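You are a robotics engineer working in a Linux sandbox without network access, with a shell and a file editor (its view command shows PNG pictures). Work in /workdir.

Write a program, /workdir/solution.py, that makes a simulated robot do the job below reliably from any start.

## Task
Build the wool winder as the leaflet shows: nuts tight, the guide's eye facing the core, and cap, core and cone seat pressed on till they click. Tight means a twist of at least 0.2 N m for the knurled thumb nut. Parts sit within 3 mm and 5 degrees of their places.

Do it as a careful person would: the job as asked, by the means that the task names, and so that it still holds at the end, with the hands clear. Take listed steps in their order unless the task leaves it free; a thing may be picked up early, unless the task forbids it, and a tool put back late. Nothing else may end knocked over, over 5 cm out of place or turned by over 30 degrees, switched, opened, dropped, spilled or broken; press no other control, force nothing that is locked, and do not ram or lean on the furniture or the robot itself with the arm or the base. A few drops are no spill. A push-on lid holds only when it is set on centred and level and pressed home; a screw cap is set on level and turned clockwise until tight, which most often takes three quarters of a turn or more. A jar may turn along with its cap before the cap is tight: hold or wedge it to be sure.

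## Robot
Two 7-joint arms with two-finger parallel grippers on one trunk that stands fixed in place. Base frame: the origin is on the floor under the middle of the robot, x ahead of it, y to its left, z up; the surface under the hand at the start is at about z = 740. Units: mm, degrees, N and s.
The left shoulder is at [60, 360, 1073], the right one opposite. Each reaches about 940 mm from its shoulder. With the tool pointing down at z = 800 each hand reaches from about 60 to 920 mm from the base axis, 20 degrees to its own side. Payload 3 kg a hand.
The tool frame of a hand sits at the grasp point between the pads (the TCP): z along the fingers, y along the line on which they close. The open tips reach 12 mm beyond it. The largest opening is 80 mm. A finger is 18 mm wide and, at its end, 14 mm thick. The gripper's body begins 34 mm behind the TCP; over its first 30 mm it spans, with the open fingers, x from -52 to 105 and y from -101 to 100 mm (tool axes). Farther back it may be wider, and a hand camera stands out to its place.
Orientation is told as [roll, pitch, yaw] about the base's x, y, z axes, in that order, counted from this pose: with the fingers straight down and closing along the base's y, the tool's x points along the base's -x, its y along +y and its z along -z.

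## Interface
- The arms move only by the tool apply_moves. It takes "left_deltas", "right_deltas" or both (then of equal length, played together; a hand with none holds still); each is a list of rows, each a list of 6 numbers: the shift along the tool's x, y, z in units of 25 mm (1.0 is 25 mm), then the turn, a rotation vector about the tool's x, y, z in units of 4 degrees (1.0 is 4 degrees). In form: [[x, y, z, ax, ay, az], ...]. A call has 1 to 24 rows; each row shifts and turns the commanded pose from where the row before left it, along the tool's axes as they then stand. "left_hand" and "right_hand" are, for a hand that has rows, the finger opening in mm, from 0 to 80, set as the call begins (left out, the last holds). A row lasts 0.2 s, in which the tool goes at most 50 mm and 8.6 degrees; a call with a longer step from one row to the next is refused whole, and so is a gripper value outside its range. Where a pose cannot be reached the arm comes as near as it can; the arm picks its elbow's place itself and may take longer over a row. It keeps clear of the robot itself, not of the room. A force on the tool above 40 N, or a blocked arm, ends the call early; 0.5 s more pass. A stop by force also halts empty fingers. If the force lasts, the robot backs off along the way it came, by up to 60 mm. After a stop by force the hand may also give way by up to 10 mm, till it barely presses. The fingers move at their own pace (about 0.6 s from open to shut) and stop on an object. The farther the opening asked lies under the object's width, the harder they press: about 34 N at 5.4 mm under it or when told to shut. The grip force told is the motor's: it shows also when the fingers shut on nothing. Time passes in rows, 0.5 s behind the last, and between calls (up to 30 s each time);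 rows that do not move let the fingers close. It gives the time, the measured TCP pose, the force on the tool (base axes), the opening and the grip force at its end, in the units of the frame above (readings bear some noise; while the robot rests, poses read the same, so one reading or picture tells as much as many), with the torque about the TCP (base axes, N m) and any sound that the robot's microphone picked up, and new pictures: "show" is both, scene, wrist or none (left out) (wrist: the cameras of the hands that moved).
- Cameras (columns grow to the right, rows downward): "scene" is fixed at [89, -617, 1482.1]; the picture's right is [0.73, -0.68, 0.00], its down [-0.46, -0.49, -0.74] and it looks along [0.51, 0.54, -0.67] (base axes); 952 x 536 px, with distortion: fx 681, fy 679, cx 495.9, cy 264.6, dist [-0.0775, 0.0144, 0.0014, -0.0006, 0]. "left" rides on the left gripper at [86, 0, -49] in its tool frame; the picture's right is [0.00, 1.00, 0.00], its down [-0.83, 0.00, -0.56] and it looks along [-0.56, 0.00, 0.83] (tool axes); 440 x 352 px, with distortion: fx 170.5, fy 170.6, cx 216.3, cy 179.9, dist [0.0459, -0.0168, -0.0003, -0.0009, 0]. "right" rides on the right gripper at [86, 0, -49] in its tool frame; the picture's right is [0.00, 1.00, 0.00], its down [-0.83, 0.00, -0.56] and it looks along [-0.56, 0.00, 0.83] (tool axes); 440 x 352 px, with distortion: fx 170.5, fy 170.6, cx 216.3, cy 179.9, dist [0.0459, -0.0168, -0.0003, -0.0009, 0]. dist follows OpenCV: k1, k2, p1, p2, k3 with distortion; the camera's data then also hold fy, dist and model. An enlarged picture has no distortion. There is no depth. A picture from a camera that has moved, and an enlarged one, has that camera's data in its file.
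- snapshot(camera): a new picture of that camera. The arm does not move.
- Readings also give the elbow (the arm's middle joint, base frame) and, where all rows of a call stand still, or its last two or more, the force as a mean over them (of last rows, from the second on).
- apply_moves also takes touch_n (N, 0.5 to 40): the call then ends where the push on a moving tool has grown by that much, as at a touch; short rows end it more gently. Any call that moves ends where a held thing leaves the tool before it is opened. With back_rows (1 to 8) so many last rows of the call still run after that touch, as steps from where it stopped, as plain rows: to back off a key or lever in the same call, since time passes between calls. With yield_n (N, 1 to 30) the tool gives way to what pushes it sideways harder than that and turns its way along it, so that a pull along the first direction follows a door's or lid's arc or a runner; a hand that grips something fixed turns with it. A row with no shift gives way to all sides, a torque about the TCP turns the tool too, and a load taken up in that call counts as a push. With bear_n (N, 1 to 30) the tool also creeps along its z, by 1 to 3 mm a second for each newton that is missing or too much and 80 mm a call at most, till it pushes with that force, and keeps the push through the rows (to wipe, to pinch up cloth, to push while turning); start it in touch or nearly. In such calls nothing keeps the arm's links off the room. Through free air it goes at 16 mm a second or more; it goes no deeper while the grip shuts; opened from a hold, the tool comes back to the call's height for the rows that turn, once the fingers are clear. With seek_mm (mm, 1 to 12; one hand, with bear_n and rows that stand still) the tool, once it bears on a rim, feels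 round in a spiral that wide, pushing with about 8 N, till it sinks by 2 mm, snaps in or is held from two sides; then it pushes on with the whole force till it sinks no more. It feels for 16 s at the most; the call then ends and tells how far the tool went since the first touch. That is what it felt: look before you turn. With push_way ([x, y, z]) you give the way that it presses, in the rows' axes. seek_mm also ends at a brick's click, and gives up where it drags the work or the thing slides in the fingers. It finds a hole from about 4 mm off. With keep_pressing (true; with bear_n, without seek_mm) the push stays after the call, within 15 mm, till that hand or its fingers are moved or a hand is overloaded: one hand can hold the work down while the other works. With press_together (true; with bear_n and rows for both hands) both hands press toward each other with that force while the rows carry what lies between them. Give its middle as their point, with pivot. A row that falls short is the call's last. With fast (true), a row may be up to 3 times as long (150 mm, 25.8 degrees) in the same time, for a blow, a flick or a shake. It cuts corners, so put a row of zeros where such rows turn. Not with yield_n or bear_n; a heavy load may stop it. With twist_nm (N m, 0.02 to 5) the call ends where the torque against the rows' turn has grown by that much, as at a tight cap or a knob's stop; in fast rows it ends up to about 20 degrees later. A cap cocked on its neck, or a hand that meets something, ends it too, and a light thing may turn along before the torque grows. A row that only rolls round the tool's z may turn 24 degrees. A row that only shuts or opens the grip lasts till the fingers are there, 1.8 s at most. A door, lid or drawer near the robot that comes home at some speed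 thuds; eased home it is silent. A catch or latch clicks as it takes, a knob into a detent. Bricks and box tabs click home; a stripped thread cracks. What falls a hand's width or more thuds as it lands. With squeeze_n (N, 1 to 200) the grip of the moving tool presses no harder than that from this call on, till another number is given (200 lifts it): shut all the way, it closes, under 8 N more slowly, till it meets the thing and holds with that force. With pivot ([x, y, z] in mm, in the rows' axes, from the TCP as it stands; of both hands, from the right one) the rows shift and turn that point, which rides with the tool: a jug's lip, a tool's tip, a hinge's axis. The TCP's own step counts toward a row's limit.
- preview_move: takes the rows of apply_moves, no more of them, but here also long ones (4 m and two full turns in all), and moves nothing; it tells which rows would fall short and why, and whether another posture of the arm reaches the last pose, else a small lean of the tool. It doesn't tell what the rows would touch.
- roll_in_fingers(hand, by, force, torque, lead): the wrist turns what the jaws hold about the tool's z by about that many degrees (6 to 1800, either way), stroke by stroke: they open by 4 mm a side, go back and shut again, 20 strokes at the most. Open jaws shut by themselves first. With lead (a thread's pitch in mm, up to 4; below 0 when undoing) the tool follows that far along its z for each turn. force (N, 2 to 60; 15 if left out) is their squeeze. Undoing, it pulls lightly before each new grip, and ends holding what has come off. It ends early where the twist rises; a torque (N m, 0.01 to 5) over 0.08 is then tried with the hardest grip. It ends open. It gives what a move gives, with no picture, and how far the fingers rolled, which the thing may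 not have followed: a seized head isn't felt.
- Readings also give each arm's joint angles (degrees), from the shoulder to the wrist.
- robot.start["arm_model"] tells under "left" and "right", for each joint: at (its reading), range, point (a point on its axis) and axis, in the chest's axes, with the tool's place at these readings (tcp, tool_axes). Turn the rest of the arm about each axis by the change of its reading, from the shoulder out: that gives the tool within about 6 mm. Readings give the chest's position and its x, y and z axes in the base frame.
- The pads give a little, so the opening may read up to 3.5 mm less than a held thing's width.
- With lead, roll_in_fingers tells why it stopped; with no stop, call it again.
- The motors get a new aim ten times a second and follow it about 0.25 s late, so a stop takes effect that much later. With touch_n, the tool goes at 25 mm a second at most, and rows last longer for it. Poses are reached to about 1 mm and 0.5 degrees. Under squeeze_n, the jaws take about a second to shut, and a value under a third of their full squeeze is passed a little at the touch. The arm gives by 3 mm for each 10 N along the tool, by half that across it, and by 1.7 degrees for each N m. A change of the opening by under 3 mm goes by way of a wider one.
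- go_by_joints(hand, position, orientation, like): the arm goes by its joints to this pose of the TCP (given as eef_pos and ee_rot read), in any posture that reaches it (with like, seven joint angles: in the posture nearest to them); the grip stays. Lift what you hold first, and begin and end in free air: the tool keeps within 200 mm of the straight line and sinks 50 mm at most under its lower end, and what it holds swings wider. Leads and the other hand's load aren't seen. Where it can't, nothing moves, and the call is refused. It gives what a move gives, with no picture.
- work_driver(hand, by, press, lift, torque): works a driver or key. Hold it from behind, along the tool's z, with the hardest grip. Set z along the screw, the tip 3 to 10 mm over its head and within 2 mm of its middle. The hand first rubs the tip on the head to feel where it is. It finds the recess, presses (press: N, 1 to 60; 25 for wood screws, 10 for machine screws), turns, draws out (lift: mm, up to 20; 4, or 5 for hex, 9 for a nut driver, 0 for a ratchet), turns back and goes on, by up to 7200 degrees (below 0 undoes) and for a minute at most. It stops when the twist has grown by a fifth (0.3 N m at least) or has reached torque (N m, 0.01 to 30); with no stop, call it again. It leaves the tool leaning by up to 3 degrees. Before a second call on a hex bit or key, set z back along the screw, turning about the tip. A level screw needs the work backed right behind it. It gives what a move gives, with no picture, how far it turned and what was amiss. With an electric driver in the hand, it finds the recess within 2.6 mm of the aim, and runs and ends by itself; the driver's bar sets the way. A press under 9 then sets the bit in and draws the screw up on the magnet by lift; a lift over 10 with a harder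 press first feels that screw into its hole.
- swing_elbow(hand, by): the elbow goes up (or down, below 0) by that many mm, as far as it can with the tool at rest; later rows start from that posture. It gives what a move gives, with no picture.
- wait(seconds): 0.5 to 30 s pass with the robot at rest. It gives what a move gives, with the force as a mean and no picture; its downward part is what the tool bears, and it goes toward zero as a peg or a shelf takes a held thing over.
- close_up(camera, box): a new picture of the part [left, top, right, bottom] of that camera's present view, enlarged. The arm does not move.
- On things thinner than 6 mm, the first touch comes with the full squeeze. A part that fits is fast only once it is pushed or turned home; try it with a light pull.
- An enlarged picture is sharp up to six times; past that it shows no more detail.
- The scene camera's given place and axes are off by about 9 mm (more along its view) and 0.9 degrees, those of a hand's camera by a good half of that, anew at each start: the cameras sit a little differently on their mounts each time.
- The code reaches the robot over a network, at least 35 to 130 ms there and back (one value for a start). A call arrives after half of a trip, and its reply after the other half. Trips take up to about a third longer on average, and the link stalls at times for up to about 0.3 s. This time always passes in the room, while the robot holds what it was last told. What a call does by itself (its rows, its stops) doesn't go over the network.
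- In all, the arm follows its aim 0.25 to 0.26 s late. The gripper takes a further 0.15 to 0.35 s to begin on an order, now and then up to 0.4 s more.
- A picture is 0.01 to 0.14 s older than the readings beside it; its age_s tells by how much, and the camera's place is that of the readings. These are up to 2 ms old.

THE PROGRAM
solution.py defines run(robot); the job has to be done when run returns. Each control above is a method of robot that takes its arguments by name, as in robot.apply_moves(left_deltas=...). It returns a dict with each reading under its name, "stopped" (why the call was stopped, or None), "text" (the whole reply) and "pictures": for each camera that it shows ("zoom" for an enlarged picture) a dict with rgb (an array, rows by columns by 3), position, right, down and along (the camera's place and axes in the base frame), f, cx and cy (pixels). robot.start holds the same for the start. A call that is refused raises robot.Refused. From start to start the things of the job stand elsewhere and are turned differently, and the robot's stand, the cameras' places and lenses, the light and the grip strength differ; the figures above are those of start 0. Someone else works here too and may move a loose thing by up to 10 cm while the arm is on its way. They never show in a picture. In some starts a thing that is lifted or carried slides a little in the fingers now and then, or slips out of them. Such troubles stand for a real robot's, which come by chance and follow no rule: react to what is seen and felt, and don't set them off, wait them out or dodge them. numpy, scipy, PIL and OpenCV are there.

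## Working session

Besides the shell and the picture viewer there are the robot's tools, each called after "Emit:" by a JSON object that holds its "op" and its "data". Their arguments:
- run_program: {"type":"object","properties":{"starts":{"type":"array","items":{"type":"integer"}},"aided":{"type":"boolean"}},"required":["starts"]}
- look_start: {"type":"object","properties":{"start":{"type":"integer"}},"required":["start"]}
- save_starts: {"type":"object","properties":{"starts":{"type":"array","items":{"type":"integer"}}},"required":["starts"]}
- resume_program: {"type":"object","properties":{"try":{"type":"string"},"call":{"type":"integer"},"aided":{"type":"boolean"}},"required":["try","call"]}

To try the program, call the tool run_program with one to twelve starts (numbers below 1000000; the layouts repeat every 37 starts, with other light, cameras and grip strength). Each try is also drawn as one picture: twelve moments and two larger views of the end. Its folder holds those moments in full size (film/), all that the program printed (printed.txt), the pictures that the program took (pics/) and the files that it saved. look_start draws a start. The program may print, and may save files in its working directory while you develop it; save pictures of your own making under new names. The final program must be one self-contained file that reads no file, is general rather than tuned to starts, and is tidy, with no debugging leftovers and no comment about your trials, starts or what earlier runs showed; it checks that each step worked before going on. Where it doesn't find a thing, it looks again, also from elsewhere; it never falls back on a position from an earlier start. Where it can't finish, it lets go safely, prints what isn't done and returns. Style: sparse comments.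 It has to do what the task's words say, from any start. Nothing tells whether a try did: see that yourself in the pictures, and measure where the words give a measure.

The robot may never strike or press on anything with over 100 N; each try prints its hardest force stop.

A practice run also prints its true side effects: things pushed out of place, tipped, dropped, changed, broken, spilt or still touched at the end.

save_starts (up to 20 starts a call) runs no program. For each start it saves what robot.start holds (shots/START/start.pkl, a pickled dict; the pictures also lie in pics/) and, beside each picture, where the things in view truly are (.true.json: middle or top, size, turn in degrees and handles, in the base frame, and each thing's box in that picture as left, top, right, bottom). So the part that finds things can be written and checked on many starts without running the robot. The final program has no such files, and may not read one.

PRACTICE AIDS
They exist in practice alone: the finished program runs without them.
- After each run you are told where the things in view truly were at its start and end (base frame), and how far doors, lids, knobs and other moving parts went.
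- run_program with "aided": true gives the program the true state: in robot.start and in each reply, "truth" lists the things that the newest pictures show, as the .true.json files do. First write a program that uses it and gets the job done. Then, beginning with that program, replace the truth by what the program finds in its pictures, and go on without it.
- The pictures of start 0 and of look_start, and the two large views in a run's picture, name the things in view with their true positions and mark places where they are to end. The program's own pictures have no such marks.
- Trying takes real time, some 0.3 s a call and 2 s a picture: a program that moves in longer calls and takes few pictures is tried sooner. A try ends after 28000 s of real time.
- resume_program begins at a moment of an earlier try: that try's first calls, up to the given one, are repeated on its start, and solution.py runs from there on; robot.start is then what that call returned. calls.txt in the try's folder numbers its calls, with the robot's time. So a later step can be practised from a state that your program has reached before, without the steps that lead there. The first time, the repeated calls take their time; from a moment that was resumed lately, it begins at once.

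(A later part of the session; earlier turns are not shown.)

```bash
cd /workdir; ls; ls dev runs; wc -l dev/m_*.py; cd dev; export OMP_NUM_THREADS=1 OPENBLAS_NUM_THREADS=1; python rep.py 017
```

```text
dev
pics
runs
shots
solution.py
start0
dev:
__pycache__
ba.py
build.py
dbg.py
ed.py
exp0.py
exp1.py
fit_base.py
fit_parts.py
geo.py
geo_old.py
hook.py
joint.pkl
joint.py
joint2.pkl
lib0.py
m_arm.py
m_geo.py
m_job.py
m_models.py
m_vision.py
m_world.py
mont.py
prep.py
rep.py
resume.py
sol.py
t.py
t2.py
t3.py
t4.py
t5.py
t6.py
t7.py
t8.py
t_survey.py

runs:
002_start1
003_start2
004_start2
005_start2
006_start2
007_start0
007_start1
007_start11
007_start12
007_start14
007_start15
007_start16
007_start17
007_start18
007_start3
007_start7
007_start8
008_start2
009_start2
010_start2
011_start2
012_start0
012_start12
012_start3
012_start7
013_start0
013_start12
013_start15
013_start17
013_start18
013_start3
013_start7
013_start8
014_start15
014_start17
015_start15
015_start17
016_start15
016_start17
016_start18
016_start3
017_start0
017_start12
017_start14
017_start3
   204 dev/m_arm.py
   224 dev/m_geo.py
   616 dev/m_job.py
   200 dev/m_models.py
   278 dev/m_vision.py
   497 dev/m_world.py
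  2019 total
== 017_start0 cpu 49 s, clock 875 s
   [117 206s]   verify yellow gear 0.47 [0.29 0.07 0.05] turn -0.03
   [259 463s]   verify white gear 0.44 [ 1.53 -0.63 -0.13] turn 0.04
   [335 571s]   sought -2.42 force [ 0.5 -0.2  0. ] off [0.06 0.41] clock: 571.1
   [341 580s] TROUBLE that is no tension disc ((left [582.2 310.1 795.6] None) (right [ 431.1 -480.3 1031. ] None))
   [356 608s] search tension spring 0
   [378 638s]   load (0.39 0.34) [-0.17 -0.16 -0.29] [ 0.02  1.39 -0.  ]
   [383 644s]   verify tension spring 0.44 [ 0.09 -0.23 -0.36] turn -0.0
   [504 820s] examine cone seat ((cone seat 0.44)) [-0.28  0.89  0.14]
   [531 858s] TROUBLE the right arm did not get through ((left [ 430.   480.  1032.6] None) (right [549.1  60.6 920.4] None))
   [537 871s]   verify yarn guide 0.47 [-1.64 -0.11  0.5 ] turn -2.14
   seeks 6 torque reads [0.36, 0.2, 0.19, 0.11, 0.01, 0.25, 0.23, 0.33] heard [(308, 'snap'), (320, 'snap'), (513, 'snap')]
== 017_start12 Not done: tension spring, thumb nut, cone seat, yarn guide | cpu 68 s, clock 861 s
   [113 199s]   verify yellow gear 0.41 [-0.14 -0.57  0.35] turn -0.31
   [126 219s] TROUBLE the thumb nut left the fingers ((left [642.8 184.5 835.8] stopped in row 9 (left hand): the held thing left the tool; the commanded pose is now the mea
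   [129 222s] examine thumb nut ((thumb nut 0.0) (tension disc 0.01)) [-0.6   0.07  0.  ]
   [139 243s] TROUBLE the thumb nut could not be taken ((left [696.4 -85.5 818.2] None) (right [ 424.8 -480.6 1029.3] None))
   [144 253s]   shut 26.2 error [-1.11 -0.45  4.1 ] force [ 0.9 -0.1 -0.2]
   [206 368s] TROUBLE that is no thumb nut ((left [ 431.   481.4 1031.2] None) (right [ 544.9 -384.7  797.4] None))
   [210 375s] TROUBLE that is no thumb nut ((left [775.4  23.6 798.3] None) (right [ 429.5 -480.7 1029.2] None))
   [210 375s] search thumb nut 0
   [228 405s] unwind right (-137.0 45.9 123.2 148.4 -40.7 66.9 14.6)
   [325 594s]   shut 17.1 error [ 1.02 -3.93  0.47] force [0.1 0.6 0.1]
   [345 618s] grasp right core tcp in part [-3.46 -2.   77.  ] lean 40.0 roll (705.34 -41.44) q7 -56.3
   [354 634s] set down core -0.15 [ 458.66 -200.08  780.85]
   [371 660s] unwind right (103.8 44.3 -125.2 148.6 38.7 66.4 -48.5)
   [390 698s] study ((thumb nut 0.25) (tension disc 0.16)) [ 712.63 -213.38  773.48] [0.69 0.72 0.03]
   [390 698s] TROUBLE the tension disc could not be taken ((left [ 431.5  476.9 1029.1] None) (right [ 713.7 -226.2  823.9] None))
   [409 735s] examine tension spring ((spacer 0.32) (axle cap 0.35) (tension spring 0.47)) [-2.68 -8.32 -0.01]
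   [415 744s]   load (0.45 0.48) [-6.79  0.4  -0.3 ] [ -0.07 -11.51  -0.01]
   [422 752s]   verify tension spring 0.09 [0.87 1.2  0.1 ] turn -0.0
   [424 755s]   verify tension spring 0.22 [-1.23  1.39 -0.04] turn -0.0
   [426 758s]   verify tension spring 0.08 [ 0.63  1.72 -0.18] turn -0.0
   [429 766s]   verify tension spring 0.02 [ 0.13 -0.24  0.16] turn -0.0
   [429 766s] TROUBLE the tension spring is not on its seat ((left [558.4 -32.2 874.4] None) (right [ 427.3 -481.6 1029.8] None))
   [429 766s] search tension spring 0
   [441 795s] TROUBLE the tension spring could not be taken ((left [ 537.4 -309.8  845.6] None) (right [ 432.9 -480.2 1027.9] None))
   [441 795s] search tension spring 0
   [470 848s] TROUBLE the tension spring could not be taken ((left [ 432.6  480.2 1028.7] None) (right [530.4 -63.  828.2] None))
   [470 848s] search tension spring 0
   [477 861s] study ((spacer 0.2) (axle cap 0.22) (tension spring 0.54)) [485.74 -36.33 746.49] [ 1.    0.03 -0.  ]
   [477 861s] TROUBLE the tension spring could not be taken ((left [493.2 -40.2 811.2] None) (right [ 432.8 -480.9 1032.8] None))
   seeks 4 torque reads [0.05, 0.07, 0.21, 0.24, 0.19, 0.18, 0.17, 0.1, 0.03, 0.06, 0.29] heard [(337, 'snap'), (367, 'snap')]
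== 017_start14 cpu 62 s, clock 1045 s
   [35 49s] search white gear 0
   [49 78s] search white gear 1
   [63 90s] search white gear 2
   [77 105s] search white gear 3
   [91 120s] search white gear 4
   [105 134s] TROUBLE no white gear is in sight ((left [ 432.9  477.9 1028.7] None) (right [ 431.6 -479.8 1029.2] None))
   [105 134s] search white gear 0
   [126 158s] grasp left white gear tcp in part [-5.66  5.66 30.  ] lean 32.0 roll (708.95 -184.69) q7 -138.8
   [136 175s] set down white gear 0.8 [ 419.16 -241.75  762.8 ]
   [217 303s]   verify yellow gear 0.4 [-0.37 -0.41  0.04] turn -0.46
   [222 314s]   sought 13.83 force [-0.3  0.8  1.4] off [-1.22  1.84] clock: 314.3
   [239 343s] set down thumb nut -0.61 [ 440.68 -200.83  747.49]
   [252 362s] set down thumb nut -0.6 [500.29 120.25 747.5 ]
   [327 503s]   shut 26.0 error [-3.61  0.51 -1.33] force [0.6 0.1 0. ]
   [391 630s]   shut 27.7 error [-1.4   3.16 -0.18] force [-0.4  0.1 -0.1]
   [454 734s] TROUBLE the fingers met something at the tension disc ((left [ 431.3  478.5 1029.9] None) (right [ 524.3 -223.1  752.3] stopped in row 6 (right hand): the forc
   [465 752s]   sought -2.76 force [-0.6 -0.3 -0.1] off [-0.29 -0.11] clock: 752.1
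   [471 762s] TROUBLE that is no tension disc ((left [718.2 279.4 795.6] None) (right [ 428.7 -478.9 1030.1] None))
   [489 793s] examine tension spring ((spacer 0.17) (axle cap 0.24) (tension spring 0.44)) [-0.02  1.   -0.06]
   [509 825s]   verify tension spring 0.34 [-1.1  -1.15  0.03] turn 0.0
   seeks 11 torque reads [0.23, 0.17, 0.09, -0.05, 0.24, 0.09, 0.06, 0.39, 0.23, 0.19, 0.3] heard [(435, 'snap'), (447, 'snap'), (633, 'snap')]
== 017_start3 cpu 50 s, clock 881 s
   [110 194s]   verify yellow gear 0.39 [0.1  0.06 0.01] turn -0.26
   [258 478s] examine platter ((platter 0.0)) [ 1.04 -0.66  0.  ]
   [268 499s] TROUBLE the platter could not be taken ((left [ 431.   477.3 1030.3] None) (right [ 481.9 -132.4  836.3] None))
   [268 499s] search platter 0
   [298 555s]   shut 17.2 error [-4.27  0.05  1.23] force [ 0.2 -0.2 -0.5]
   [318 583s]   verify platter 0.44 [ 0.22  1.38 -0.26] turn -0.0
   [327 594s] TROUBLE that is no tension disc ((left [408.4 277.9 794.7] None) (right [ 431.4 -480.6 1029. ] None))
   [332 602s]   shut 26.4 error [3.01 0.97 2.02] force [ 0.6 -0.2  1.3]
   [338 616s]   sought -4.18 force [-0.3  0.3  0.6] off [-0.01 -0.84] clock: 615.7
   seeks 6 torque reads [0.31, 0.29, 0.23, 0.32] heard [(310, 'snap'), (322, 'snap'), (495, 'snap')]
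```

```bash
cd /workdir/dev; cat m_job.py
```

```text
# ---------------------------------------------------------------- grips

Grips = namedtuple('Grips', 'p R width cost')
Move = namedtuple('Move', 'arm grip width goal seat then', defaults=(None, None, None))
LEANS = (0, 8, 16, 24, 32, 40, 48, 56, 65, 75, 90, 105, 120, 135, 150, 165, 180)
SLACK = 12.0
NUT_GRIP = 17.0
TIGHT = 0.23
PATIENCE = 8


@functools.lru_cache(None)
def grips_of(kind):
    """All the tool poses, in the part's frame, in which the pads hold it and nothing else meets it."""
    cloud, columns = thinned(kind.cloud, 4.5), []
    for rank, hold in enumerate(kind.holds):
        heights = np.arange(hold.z0 - 8, hold.z1 + 9, 2.0 if hold.z1 - hold.z0 < 15 else 3.0)
        lean, z, off = (x.ravel() for x in np.meshgrid(np.unique(np.outer((1, -1), LEANS))[1:], heights, (0, 4, 8)))
        R = Rotation.from_euler('y', lean[:, None], degrees=True).as_matrix() @ TOOL_DOWN
        p = np.c_[off * np.sign(lean), 0 * z, z]
        line = (at_height(np.zeros((40, 2)), 0) + np.outer(np.linspace(hold.z0, hold.z1, 40), UP) - p[:, None]) @ R
        contact = ((abs(line[..., 0]) < 7.5) & (abs(line[..., 2] - 1.75) < 8.75)).mean(1) * (hold.z1 - hold.z0)
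        cost = 1.5 * rank + np.maximum(min(hold.z1 - hold.z0, 13) - contact, 0) / 5 + off / 8
        cost -= 0.01 * (z - hold.z1) * np.cos(np.radians(lean))
        keep = (contact > 3.2) & ((off == 0) | (abs(abs(lean) - 90) < 70))
        p, R, cost, free = p[keep], R[keep], cost[keep], None
        for angle in hold.turns:
            at, Q = Pose([*hold.at, 0], rot_z(angle))(p), rot_z(angle) @ R
            if free is None or not kind.round:
                x, y, z = ((cloud - at[:, None]) @ Q).transpose(2, 0, 1)
                free = ~((abs(x) < 11) & (z < 13) & (abs(y) > hold.width / 2 + 1.2)
                         | (z < np.where(abs(x) < 26, -31, -42)) & (x > -60)).any(1)
                hiding = ((x > 25) & (z < -25) & (abs(y) < 12)).any(1)
            columns.append((at[free], Q[free], np.full(free.sum(), hold.width), (cost + 2 * hiding)[free]))
    return Grips(*map(np.concatenate, zip(*columns)))


def lean_of(R):
    return np.degrees(np.arccos(np.clip(-R[..., 2, 2], -1, 1)))


class Planner:
    """Chooses an arm and a grip with which a thing can be taken where it lies and let go at one of some goals."""

    TIPS = np.array([(x, y, 12) for x in (-9, 9) for y in (-14, -1, 1, 14)], float)
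    BODY = np.array([(x, y, -34) for x in (-22, 22) for y in (-100, -50, 0, 50, 100)] + [(115, 0, -44)], float)

    def __init__(self, world, thing):
        self.world, self.thing = world, thing
        self.grips, self.terrain = grips_of(thing.kind), world.terrain(thing)

    def costs(self, arm, pose, index, lean=58.0, give=0.0):
        p, R = pose(self.grips.p[index]), pose.R @ self.grips.R[index]
        cost = np.where(lean_of(R) < lean, (lean_of(R) / 18) ** 2 + arm.strain(p, R, give), np.inf)
        easy = np.isfinite(cost)
        tips = self.TIPS + np.sign(self.TIPS * [0, 1, 0]) * (self.grips.width[index][easy, None, None] + SLACK) / 2
        points = np.concatenate([tips, np.broadcast_to(self.BODY, (len(tips), *self.BODY.shape))], 1)
        gap = self.terrain.gap(points @ R[easy].transpose(0, 2, 1) + p[easy, None])
        cost[easy] += np.where(gap > 0.9, np.maximum(3 - gap, 0) / 3, np.inf)
        return cost, arm.posture(p, R)[1]

    def clear(self, tool, width, back):
        cloud = hand_cloud(min(width + SLACK, 80))
        return all(self.terrain.gap(backed(tool, by)(cloud)) > 0.9 for by in (0, back / 3, back))

    def choose(self, arms, goals, lean=58.0, limit=99.0, give=0.0):
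        """The cheapest move; goals are poses with their own costs."""
        grips, start, tried = self.grips, self.thing.pose, {}
        taking = [self.costs(arm, start, slice(None), give=give) for arm in arms]
        for bound in (1.5, 4.0, 30.0):
            rows = []
            for a, (arm, (cost, roll)) in enumerate(zip(arms, taking)):
                index = np.flatnonzero(cost + grips.cost < bound)
                here = arm.posture(arm.aim.p, arm.aim.R)[1]
                first = (cost + grips.cost + abs(roll - here) / 250)[index] + norm(arm.aim.p - start.p) / 1500
                for g, (goal, extra) in enumerate(goals):
                    last, end = self.costs(arm, goal, index, lean)
                    total = first + last + extra + abs(end - roll[index]) / 150
                    rows.append(np.c_[total, np.full((len(index), 2), (a, g)), index][total < limit])
            rows = np.vstack(rows)
            for total, *choice in rows[rows[:, 0].argsort()][:4000]:
                a, g, i = map(int, choice)
                if total > bound + 2.5:
                    break
                grip, width = Pose(grips.p[i], grips.R[i]), grips.width[i]
                for key, tool in (((i,), start @ grip), ((i, g), goals[g][0] @ grip)):
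                    if key not in tried:
                        tried[key] = self.clear(tool, width, 40)
                    if not tried[key]:
                        break
                else:
                    tools = [start @ grip, goals[g][0] @ grip]
                    if self.reaches(arms[a], tools, tried):
                        return Move(arms[a], grip.inv, width, goals[g][0])
        return None

    def choose_pair(self, arms):
        """A move in which one hand takes the thing and the other then takes it over, from its top."""
        grips, start, tried, options = self.grips, self.thing.pose, {}, []
        upright = np.flatnonzero(lean_of(grips.R) < 10)
        upright = upright[grips.cost[upright].argsort()][:200]
        for arm in arms:
            cost = self.costs(arm, start, slice(None))[0] + grips.cost
            for i in cost.argsort()[:150:3]:
                first, width = Pose(grips.p[i], grips.R[i]), grips.width[i]
                if np.isfinite(cost[i]) and self.clear(start @ first, width, 40):
                    cloud = first(np.r_[fingers(width).cloud(4), fingers(width).corners, PALM.cloud(20)])
                    for k in upright:
                        second = Pose(grips.p[k], grips.R[k])
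                        bodies = fingers(grips.width[k]), fingers(grips.width[k] + SLACK), PALM
                        if all(body.distance(second.inv(cloud)).min() > 2.8 for body in bodies):
                            then = Move(self.world.other(arm), second.inv, grips.width[k])
                            options.append((cost[i] + grips.cost[k], Move(arm, first.inv, width, then=then)))
                            break
        return next((move for _, move in sorted(options, key=lambda option: option[0])
                     if self.reaches(move.arm, [start @ move.grip.inv], tried)), None)

    def place(self, arm, goals):
        """The cheapest goal for a thing that is held already, or else the place that it came from."""
        options = []
        for goal, extra in goals:
            tool = goal @ arm.grip.inv
            cost = extra + arm.strain(tool.p, tool.R) + arm.effort(tool)
            if np.isfinite(cost) and self.clear(tool.raised(6), arm.held_width, 40):
                options.append((cost, goal))
        return min(options, key=lambda option: option[0])[1] if options else self.thing.taken_from

    def reaches(self, arm, tools, tried):
        for tool in tools:
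            key = (arm.side, *np.round(tool.p / 15), *np.round(tool.R.ravel() * 8))
            if key not in tried and (lean_of(tool.R) > 20 or arm.strain(tool.p, tool.R) > 1):
                self.world.park(self.world.other(arm))
                tried[key] = arm.would_reach(tool.raised(60), tool)
            if not tried.get(key, True):
                return False
        return True


# ---------------------------------------------------------------- the job

class Job:
    def __init__(self, robot):
        self.robot, self.world, self.seats = robot, World(robot), leaflet_steps()
        self.last_seen, self.troubles = {}, 0

    def seated(self, kind):
        return next(seat.thing for seat in self.seats if seat.kind is kind)

    def spot(self, seat):
        return self.world.base.pose @ Pose([*seat.at, seat.height])

    def turns(self, seat):
        """The first of the turns about the upright in which a part fits its seat, and the step between them."""
        kind = seat.kind
        if kind not in KEYED:
            return 0, 15 if kind.round else kind.period
        mate, step = KEYED[kind]
        yaw = self.seated(mate).pose.yaw - self.world.base.pose.yaw
        return (180 - step * (0.5 + yaw / TOOTH[mate]) if kind in TOOTH else yaw), step

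    def goals(self, seat):
        kind, (first, step) = seat.kind, self.turns(seat)
        poses = [self.spot(seat).raised(seat.drop) @ Pose(R=rot_z(first + a)) for a in range(0, 360, step)]
        if kind.flips and seat.thing is None:
            poses += [pose @ Pose(UP * kind.height, turn([180, 0, 0])) for pose in poses]
        return [(pose, (kind is CRANK) * angle_between(pose.R[:, 0], -self.world.base.pose.R[:, 0]) / 60)
                for pose in poses]

    def free_spots(self, thing, count=3):
        """Poses in which a thing could stand on the bare table, where both arms reach."""
        kind, terrain = thing.kind, self.world.terrain(thing)
        if kind is COVER:
            stand = self.world.parts(STAND)[0].pose.raised(14)
            return [(stand @ Pose([u, 0, 0], rot_z(a)) @ flip, 0) for u, a in ((0, 0), (96, 180))
                    for flip in (Pose(), Pose(UP * kind.height, turn([180, 0, 0])))]
        room = cv2.distanceTransform((terrain.near < TABLE + 1).view(np.uint8), cv2.DIST_L2, 3) * terrain.cell
        spots = at_height(list(itertools.product(range(380, 720, 20), range(-300, 301, 20))), TABLE)
        inside = [cv2.pointPolygonTest(np.float32(self.world.table), tuple(spot[:2]), True) for spot in spots]
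        spare = np.minimum(room[terrain.cells(spots)], inside) - np.ptp(kind.corners, axis=0).max() / 2
        far = np.max([np.linalg.norm(spots - arm.shoulder, axis=1) for arm in self.world.arms], 0)
        cost = (np.maximum(55 - spare, 0) / 10 + np.maximum(far - 770, 0) / 15 + 99 * (spare < 12)
                + np.linalg.norm(spots - thing.centre, axis=1) / 400)
        goals = []
        for _ in range(count):
            i = cost.argmin()
            for yaw in range(0, 360, 30):
                pose = Pose(R=rot_z(yaw)) @ kind.resting(kind.rests[0])
                goals.append((pose.shifted((spots[i] - pose(kind.middle)) * [1, 1, 0]), cost[i] - cost.min()))
            cost[np.linalg.norm(spots - spots[i], axis=1) < 90] += 50
        return goals

    # finding

    def forget(self, thing):
        self.last_seen[thing.kind] = thing.centre
        if thing.seat:
            thing.seat.thing, thing.seat.done = None, False
        self.world.things.remove(thing)

    def loose(self, kind):
        """A thing of this kind that is yet to be fitted."""
        world = self.world
        for effort in range(5):
            things = [thing for thing in world.parts() if thing.seat is None and kind in thing.scores]
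            if things:
                return max(things, key=lambda thing: thing.scores[kind] - max(thing.scores.values())
                           - 0.001 * norm(thing.centre - world.base.centre) / 100)
            for thing in world.parts():
                if thing.seat is None and thing.kind in alikes(kind) and effort:
                    self.forget(thing)
            note('search', kind.name, effort)
            world.search(kind, self.last_seen.pop(kind, None), effort)
        raise Trouble(f'no {kind.name} is in sight')

    # taking and letting go

    def plan(self, thing, seat, arms):
        """A move straight to the seat or, failing that, to a spot from which it is easier."""
        planner = Planner(self.world, thing)
        move = seat and planner.choose(arms, self.goals(seat), 1.0 if seat.finish == 'screw' else 34.0, 12.0)
        if move:
            return move._replace(seat=seat)
        spots = self.free_spots(thing)
        return planner.choose(arms, spots) or planner.choose(arms, spots, give=45.0) or planner.choose_pair(arms)

    def take(self, thing, seat=None):
        world, kind = self.world, seat.kind if seat else thing.kind
        for _ in range(3):
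            if not thing.lies_plainly and not thing.views and not world.study(thing):
                break
            if kind not in thing.scores:
                raise Trouble(f'that is no {kind.name}')
            thing.kind = kind
            move = self.plan(thing, seat, world.arms)
            if move is None:
                break
            world.travel(move.arm, backed(thing.pose @ move.grip.inv, 42), max(move.width + SLACK + 8, 50))
            if world.examine(move.arm.look(thing.corners, 13), thing):
                move = thing.kind is kind and self.plan(thing, seat, [move.arm])
                if move:
                    return self.grasp(thing, move)
            elif thing.views or not world.study(thing):
                break
        self.forget(thing)
        raise Trouble(f'the {kind.name} could not be taken')

    def grasp(self, thing, move):
        arm, tool = move.arm, thing.pose @ move.grip.inv
        note('grasp', arm.side, thing.kind.name, 'tcp in part', move.grip.inv.p, 'lean', lean_of(tool.R), 'roll',
             arm.posture(tool.p, tool.R), 'q7', arm.joints[6])
        if norm(tool.inv(arm.aim.p)[:2]) > 3 or norm(turn_of(tool.R.T @ arm.aim.R)) > 4:
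            self.world.travel(arm, backed(tool, 42), move.width + SLACK)
        arm.go(backed(tool, 28), move.width + SLACK, mm=14)
        thing.views, thing.taken_from = [], thing.pose
        self.close_on(thing, move)
        if thing.seat:
            thing.seat.thing, thing.seat.done, thing.seat = None, False, None
        return move

    def close_on(self, thing, move):
        arm, pose = move.arm, thing.pose
        if not arm.go(pose @ move.grip.inv, mm=5, touch_n=12):
            raise Trouble(f'the fingers met something at the {thing.kind.name}')
        arm.pause(opening=0, squeeze_n=200)
        note('  shut', arm.width, 'error', arm.pose.p - (pose @ move.grip.inv).p, 'force', arm.force)
        if not -3.5 < arm.width - move.width < 1.8:
            arm.pause(opening=move.width + SLACK)
            raise Trouble(f'the fingers did not get the {thing.kind.name}')
        arm.load, arm.held_width = thing, arm.width
        arm.grip = move.grip.shifted((arm.pose.inv(pose.p) - move.grip.p) * [1, 0, 1])

    def feel_load(self, arm, view):
        """Fits how the load sits in the fingers."""
        kind, tool = arm.load.kind, view.hand[1]
        pose = tool @ arm.grip
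        self.world.shade([view], arm.load)
        fits = []
        for poses, radius in (([pose], 2.5), ([pose.turned(tool.R[:, 1] * a, tool.p) for a in range(-24, 25, 4)], 9.0)):
            start = snap(view, kind, poses, radius, tool.R.T[::2])
            found = refine([view], kind, start, (2, 0.25, 0.8, 0.3, 1.2, 1.5 if kind.round else 0.7), tool.R)
< truncated lines 283-330 >
...(pose.p, pose.R) + 12 * hand.effort(pose) + lean_of(pose.R)
                           for hand, pose in zip((arm, other), tools))
                options.append((cost + tool.p[2], tools))
        for cost, (tool, second) in sorted(options, key=lambda option: option[0])[:40]:
            if np.isfinite(cost) and arm.would_reach(tool) and other.would_reach(backed(second, 60), second):
                note('meeting', tool.p, tool.axis, tool.R[:, 0], second.p, second.axis, second.R[:, 0])
                world.travel(other, backed(second, 60 * bool(apart)), opening, alone=False)
                return world.travel(arm, tool, alone=False)
        raise Trouble('the hands cannot meet')

    def hand_over(self, giver, move):
        """Turns a thing over by passing it to the other hand."""
        thing, taker = giver.load, move.arm
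        self.meet(giver, [giver.grip @ move.grip.inv], move.width + SLACK, 40)
        self.feel_load(giver, giver.look(thing.corners))
        taker.go(backed(thing.pose @ move.grip.inv, 28), mm=14)
        self.close_on(thing, move)
        self.let_go(giver, 90)
        self.set_down(taker)

    # fitting

    def aim(self, arm, seat, goal, check=True):
        """Looks past the load at its seat and the parts there, and gives the pose in which it will fit."""
        world, thing, kind = self.world, arm.load, seat.kind
        tool = goal.raised(seat.entry + 11 - seat.height - seat.drop) @ arm.grip.inv
        way, spare = (world.base.pose.R[:, 1], 50) if kind is COVER else (unit(tool.R[:, 0] * [1, 1, 0]), 16)
        aside = tool.shifted(-way * (((goal(kind.corners) - goal.p) @ way).max() + spare))
        usable = np.isfinite(arm.strain(aside.p, aside.R)) and world.terrain().gap(
            aside(np.r_[hand_cloud(arm.width), arm.grip(kind.cloud)])) > 4
        world.travel(arm, aside if usable else tool)
        beneath = [other for other in self.seats if other.thing and not self.locked(other) and seat.covers(other)
                   and (kind is COVER or other.at == seat.at)]
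        top = self.spot(seat).raised(seat.entry - seat.height).p
        view = arm.look(np.r_[thing.corners, [top, top - 25 * UP] + [other.thing.centre for other in beneath]], 14)
        self.feel_load(arm, view)
        shift = np.zeros(3)
        if usable:
            world.shade([view], Thing(CAP, Pose(top)), [world.base])
            shift = refine([view], BASE, arm.base, (0.7, 0.7, 0.01, 0.001, 0.001, 0.001)).p - arm.base.p
        note('  base shift', usable, shift)
        if kind in KEYED:
            self.verify(view, self.seated(KEYED[kind][0]))
        doubtful = [other for other in beneath if check and self.verify(view, other.thing) is False]
        if doubtful:
            self.inspect(doubtful)
            return self.aim(arm, seat, goal, False)
        return self.nearest(seat, thing.pose).shifted(shift + arm.base.p - world.base.pose.p)

    def nearest(self, seat, pose):
        goal = min((goal for goal, _ in self.goals(seat)), key=lambda goal: norm(turn_of(goal.R.T @ pose.R)))
        free = seat.kind.round and seat.kind not in KEYED
        return Pose(goal.p, swing(pose.axis, goal.axis) @ pose.R) if free else goal

    def verify(self, view, thing):
        """Whether a picture shows a thing on its seat; None if it cannot tell."""
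        kind = thing.kind
        view.blockers = []
        whole = len(Edges(view, kind.shape, thing.pose).points)
        self.world.shade([view], thing)
        if len(Edges(view, kind.shape, thing.pose).points) < max(20, 0.3 * whole):
            return None
        start = snap(view, kind, spins(kind, thing.pose, 1.5) if kind.round else spins(kind, thing.pose, 2, 20), 1.5)
        pose = refine([view], kind, start, (0.7, 0.7, 0.7, 0.2, 0.2, 3))
        fit = support([view], kind, pose)
        note('  verify', kind.name, fit, pose.p - thing.pose.p, 'turn', wrap(pose.yaw - thing.pose.yaw))
        if fit > 0.35 * kind.clarity:
            thing.pose = Pose(thing.pose.p, rot_z(pose.yaw - thing.pose.yaw) @ thing.pose.R)
        return fit > 0.35 * kind.clarity

    def insert(self, arm, seat, goal):
        thing, kind = arm.load, seat.kind
        middle = goal(kind.middle)[2]
        self.bring(arm, goal.raised(seat.entry + 5 - seat.height - seat.drop))
        depth = {'screw': 7.0, 'press': 6.0}.get(seat.finish, 2.0)
        step = KEYED[kind][1] if kind in KEYED else 0
        wiggles = iter(step * np.array([0.15, -0.3, 0.45, -0.6]))
        for _ in range(8):
            left = self.lower(arm, middle - 1.5 * (not seat.drop)) - 1.5 * (not seat.drop)
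            note('  lowered', left, 'force', arm.force, 'off', (thing.pose.p - goal.p)[:2])
            if left < depth:
                return
            self.seek(arm)
            before, left = left, thing.centre[2] - middle
            note('  sought', left, 'force', arm.force, 'off', (thing.pose.p - goal.p)[:2], arm.text.split('\n')[0][:150])
            if left < depth:
                return
            if left > before - 1.5:
                angle = next(wiggles, None) if step and left < 14 else None
                if angle is None:
                    break
                arm.go([arm.pose.raised(3), goal.raised(left + 3).turned(UP * (wrap(thing.pose.yaw - goal.yaw) + angle))
                        @ arm.grip.inv])
        arm.go(arm.pose.raised(seat.entry + 12 - seat.height - left), mm=10)
        raise Trouble(f'the {kind.name} did not go on')

    def seek(self, arm):
        down = arm.aim.R.T @ -UP
        arm.pause(2, bear_n=10, seek_mm=4, **({'push_way': down.tolist()} if down[2] < 0.999 else {}))

    def fit(self, seat):
        thing = self.loose(seat.kind)
        move = self.take(thing, seat)
        arm, goal = move.arm, move.goal
        if move.then:
            return self.hand_over(arm, move.then)
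        if move.seat is None:
            return self.set_down(arm, goal)
        if seat.kind is PLATTER:
            self.read_socket(arm)
            goal = self.nearest(seat, goal @ move.grip.inv @ arm.grip)
        goal = self.aim(arm, seat, goal)
        clicks = arm.clicks
        self.insert(arm, seat, goal)
        above = thing.centre[2] - goal(seat.kind.middle)[2] if seat.finish else -seat.drop
        turned = wrap(thing.pose.yaw - goal.yaw) * seat.kind.round
        self.let_go(arm)
        thing.pose, thing.seat, seat.thing = goal.raised(above).turned(UP * turned), seat, thing
        seat.done = seat.finish is None or seat.finish == 'press' and arm.clicks > clicks
        if not self.verify(arm.look(thing.corners), thing):
            self.inspect([seat])

    def inspect(self, seats):
        """Looks, from several sides if need be, whether the parts on these seats are there."""
        views = []
        for thing in [seat.thing for seat in seats if seat.thing]:
            verdicts, own = [self.verify(view, thing) for view in views if view.scale(thing.centre) > 2.5], []
            while not any(verdicts) and len(own) < (3 if False in verdicts else 1):
                own.append(self.world.visit(thing.centre, 160, 60, seen_from=own, pitches=(20, 35, 0), thing=thing))
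                verdicts.append(self.verify(own[-1], thing))
            views += own
            if not any(verdicts) and False in verdicts:
                self.forget(thing)
                raise Trouble(f'the {thing.kind.name} is not on its seat')

    def read_socket(self, arm):
        """Shows the platter's underside to the other hand, to learn how its hexagon is turned."""
        other, thing, upright = self.world.other(arm), arm.load, arm.aim
        turns = [arm.grip.R @ rot_z(a) @ turn([0, 16, 0]) for a in range(0, 360, 90)]
        self.meet(arm, [Pose(arm.grip.p - R @ (170 * LENS.axis + LENS.p), R) for R in turns], 80)
        view = other.look(thing.corners, 6)
        pose = refine([view], PLATTER, snap(view, PLATTER, [thing.pose], 8.0, view.pose.R.T[:2]), (2, 2, 2, 3, 3, 3))
        turns = spins(SOCKET_RIM, pose, 1.0)
        fits = [support([view], SOCKET_RIM, snap(view, SOCKET_RIM, [p], 1.0, view.pose.R.T[:2])) for p in turns]
        pose = refine([view], SOCKET_RIM, turns[int(np.argmax(fits))], (1, 1, 1, 2, 2, 2))
        note('socket', support([view], PLATTER, pose), max(fits), np.median(fits), pose.p - thing.pose.p)
        arm.grip = arm.grip @ Pose(R=rot_z((thing.pose.inv @ pose).yaw))
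        self.world.park(other)
        self.world.travel(arm, Pose(arm.aim.p, upright.R))

    def press(self, seat):
        """Presses a part home with the shut fingertips."""
        world, thing = self.world, seat.thing
        home, terrain, options = self.spot(seat).p, world.terrain(thing), []
        top = home + UP * (thing.kind.height + 12)
        for arm, yaw in itertools.product(world.arms, range(0, 360, 15)):
            tool = pointing_down(top, yaw)
            if terrain.gap(tool(hand_cloud(10))) > 4:
                options.append((arm.strain(tool.p, tool.R) + arm.effort(tool), arm, tool))
        _, arm, tool = min(options, key=lambda option: option[0])
        world.travel(arm, tool.raised(thing.pose.p[2] - home[2] + 8))
        arm.pause(opening=0)
        clicks = arm.clicks
        for force in (30, 38):
            arm.go(tool.raised(-14), mm=1.5, touch_n=force)
            note('  pressed', arm.pose.p[2] - top[2], arm.force, [x for x in arm.text.split('\n') if 'heard' in x])
            arm.go(tool.raised(30), mm=20)
            if arm.clicks > clicks:
                thing.pose, seat.done = Pose(home, thing.pose.R), True
                return
        raise Trouble(f'the {thing.kind.name} did not click')

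    def sweep(self, seat):
        """The arm that can turn farthest on a nut in one stroke, and the turns between which it can."""
        terrain, options, yaws = self.world.terrain(), [], np.arange(-180, 180, 4)
        tools = [pointing_down(self.spot(seat).p + UP * NUT_GRIP, yaw) for yaw in yaws]
        clear = np.array([terrain.gap(np.r_[tool.shifted((5, 5, 0))(HAND_CLOUD), tool.shifted((-5, 5, 0))(HAND_CLOUD),
                                            tool.shifted((0, -7, 0))(HAND_CLOUD)]) > 4 for tool in tools])
        for arm in self.world.arms:
            free = clear & (arm.strain(*stacked(tools)) < 2.2)
            for ok, run in itertools.groupby((arm.sign * arm.posture(*stacked(tools))[1]).argsort(), free.__getitem__):
                run = list(run)
                if ok:
                    options.append((4 * len(run) - 4 - 12 * arm.effort(tools[run[-1]]), arm, yaws[run[-1]], 4 * len(run) - 4))
        return max(options, key=lambda option: option[0])[1:]

    def screw(self, seat):
        """Runs a nut down in long strokes with a light grip, then tightens it."""
        thing, (arm, yaw, span) = seat.thing, self.sweep(seat)
        note('screw', arm.side, yaw, span, thing.pose.p - self.spot(seat).p)
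        width = NUT.holds[0].width
        tool = pointing_down(thing.pose.p + UP * NUT_GRIP, yaw)
        self.world.travel(arm, tool.raised(25), width + SLACK)
        arm.go(tool, mm=5, touch_n=10)
        for _ in range(int(3900 / span)):
            arm.pause(opening=0, squeeze_n=12)
            arm.go(arm.aim.raised(-span / 360))
            start = arm.pose
            running = arm.roll(span, twist_nm=0.1)
            turned = wrap(start.yaw - arm.pose.yaw - 170) + 170
            note('  stroke', turned, 'z', arm.pose.p[2] - TABLE - NUT_GRIP, 'w', arm.width, arm.force, arm.torque, arm.stopped)
            arm.pause(opening=width + 7)
            arm.roll(-turned)
            if not running:
                break
        tight = self.tighten(arm, span)
        arm.pause(opening=width + SLACK)
        arm.go(backed(arm.pose, 42), mm=20)
        if not tight:
            raise Trouble('the nut is not tight yet')
        thing.pose, seat.done = self.spot(seat), True

    @staticmethod
    def tighten(arm, span):
        """Turns with the hardest grip till the fingers slide; tells whether the twist was then enough."""
        arm.pause(opening=0, squeeze_n=200)
        arm.roll(40, 1.5, twist_nm=0.5)
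        for _ in range(int((min(span, 110) - 40) / 5)):
            note('  torque', arm.pose.yaw, arm.force, arm.torque, arm.stopped)
            if arm.torque[2] > TIGHT:
                return True
            arm.roll(5, 1.3)
        return False

    def recover(self, trouble):
        """Frees the hands after a step that went wrong."""
        for arm in self.world.arms:
            arm.rebase()
            if arm.load and isinstance(trouble, Slipped):
                thing, arm.load = arm.load, None
                self.forget(thing)
            if not arm.load and self.world.terrain().gap(arm.pose(hand_cloud(arm.width)), True) < 20:
                arm.go(backed(arm.pose, 45), mm=15)
        if isinstance(trouble, Blocked):
            for arm in self.world.arms:
                high = arm.pose.raised(max(TABLE + 270 - arm.pose.p[2], 0))
                arm.go([high, high.shifted((min(640 - high.p[0], 0), 0, 0))], mm=30)
                arm.unwind()

    def step(self):
        """Does the next thing that the job needs; tells whether there was any."""
        world = self.world
        holding = [arm for arm in world.arms if arm.load]
        seat = next((seat for seat in self.seats if not seat.done), None)
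        if not world.surveyed:
            world.survey(self.troubles)
        elif holding:
            self.set_down(holding[0])
        elif seat is None:
            self.inspect([seat for seat in self.seats if not self.locked(seat)])
            for arm in world.arms:
                world.park(arm)
            return False
        elif seat.thing:
            getattr(self, seat.finish)(seat)
        elif above := [other for other in self.seats if other.thing and other.covers(seat)]:
            move = self.take(above[-1].thing)
            self.set_down(move.arm, move.goal)
        else:
            self.fit(seat)
        return True

    def locked(self, seat):
        return any((other.finish == 'screw' and other.thing or other.finish and other.done)
                   and (other is seat or other.covers(seat)) for other in self.seats)

    def build(self):
        trouble = None
        for _ in range(150):
            try:
                if trouble:
                    self.recover(trouble)
                trouble = None
                if not self.step():
                    return True
            except (Trouble, self.robot.Refused) as error:
                trouble, self.troubles = error, self.troubles + 1
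                note('TROUBLE', trouble, [(a.side, a.pose.p, a.stopped) for a in self.world.arms])
                if self.troubles > PATIENCE:
                    break
        return False


def run(robot):
    job = Job(robot)
    if not job.build():
        print('Not done:', ', '.join(seat.kind.name for seat in job.seats if not seat.done))
```

```bash
cd /workdir/dev; sed -n 275,335p m_job.py
```

```text
        """Fits how the load sits in the fingers."""
        kind, tool = arm.load.kind, view.hand[1]
        pose = tool @ arm.grip
        self.world.shade([view], arm.load)
        fits = []
        for poses, radius in (([pose], 2.5), ([pose.turned(tool.R[:, 1] * a, tool.p) for a in range(-24, 25, 4)], 9.0)):
            start = snap(view, kind, poses, radius, tool.R.T[::2])
            found = refine([view], kind, start, (2, 0.25, 0.8, 0.3, 1.2, 1.5 if kind.round else 0.7), tool.R)
            fits.append((support([view], kind, found) - 0.06 * len(fits), found))
        fit, found = max(fits, key=lambda entry: entry[0])
        note('  load', [round(float(f), 2) for f, _ in fits], (found(kind.middle) - pose(kind.middle)) @ tool.R,
             turn_of(found.R @ pose.R.T) @ tool.R)
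        if fit > 0.3 * kind.clarity:
            arm.grip, arm.load.pose = tool.inv @ found, found

    def bring(self, arm, pose):
        """Moves the load to a pose nearby, making up for what the arm lacks."""
        tool = pose @ arm.grip.inv
        arm.go(tool, mm=20)
        for _ in range(2):
            if norm((arm.pose.p - tool.p)[:2]) > 0.45 or norm(turn_of(tool.R.T @ arm.pose.R)) > 0.5:
                arm.rebase()
                arm.go(tool)

    def lower(self, arm, height, force=7.0):
        """Lowers the load's middle to a height or till it touches; gives how much is left."""
        arm.go(arm.aim.raised(height - arm.load.centre[2]), mm=4, touch_n=force)
        return arm.load.centre[2] - height

    def let_go(self, arm, back=42.0):
        arm.load = None
        arm.pause(opening=arm.held_width + SLACK)
        arm.go(backed(arm.pose, back), mm=20)

    def set_down(self, arm, goal=None):
        thing = arm.load
        goal = goal or Planner(self.world, thing).place(arm, self.free_spots(thing))
        self.world.travel(arm, goal.raised(15) @ arm.grip.inv)
        self.feel_load(arm, arm.look(thing.corners))
        self.bring(arm, goal.raised(10))
        left = self.lower(arm, goal(thing.kind.middle)[2] - 4, 4.0)
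        note('set down', thing.kind.name, left - 4, thing.centre)
        self.let_go(arm)
        thing.pose = goal.shifted((thing.centre - goal(thing.kind.middle)) * [1, 1, 0])

    def meet(self, arm, seconds, opening, apart=0.0):
        """Brings the hands face to face over the table; seconds are the other one's choices in this one's frame."""
        world, other, terrain, options = self.world, self.world.other(arm), self.world.terrain(), []
        for second in seconds:
            cloud = thinned(np.r_[hand_cloud(arm.width), arm.grip(arm.load.kind.cloud), second(hand_cloud(80))], 11)
            facing = swing(unit(UP - second.axis), [0, -arm.sign, 0])
            for x, y, spin in itertools.product((430, 500, 570), (-100, 0, 100), range(0, 360, 30)):
                tool = Pose([x, y, TABLE], turn([0, spin, 0]) @ facing)
                tool = tool.raised(20 - terrain.gap(tool(cloud), True))
                tools = (tool, backed(tool @ second, apart))
                cost = sum(20 * hand.strain(pose.p, pose.R) + 12 * hand.effort(pose) + lean_of(pose.R)
                           for hand, pose in zip((arm, other), tools))
                options.append((cost + tool.p[2], tools))
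        for cost, (tool, second) in sorted(options, key=lambda option: option[0])[:40]:
            if np.isfinite(cost) and arm.would_reach(tool) and other.would_reach(backed(second, 60), second):
                note('meeting', tool.p, tool.axis, tool.R[:, 0], second.p, second.axis, second.R[:, 0])
```

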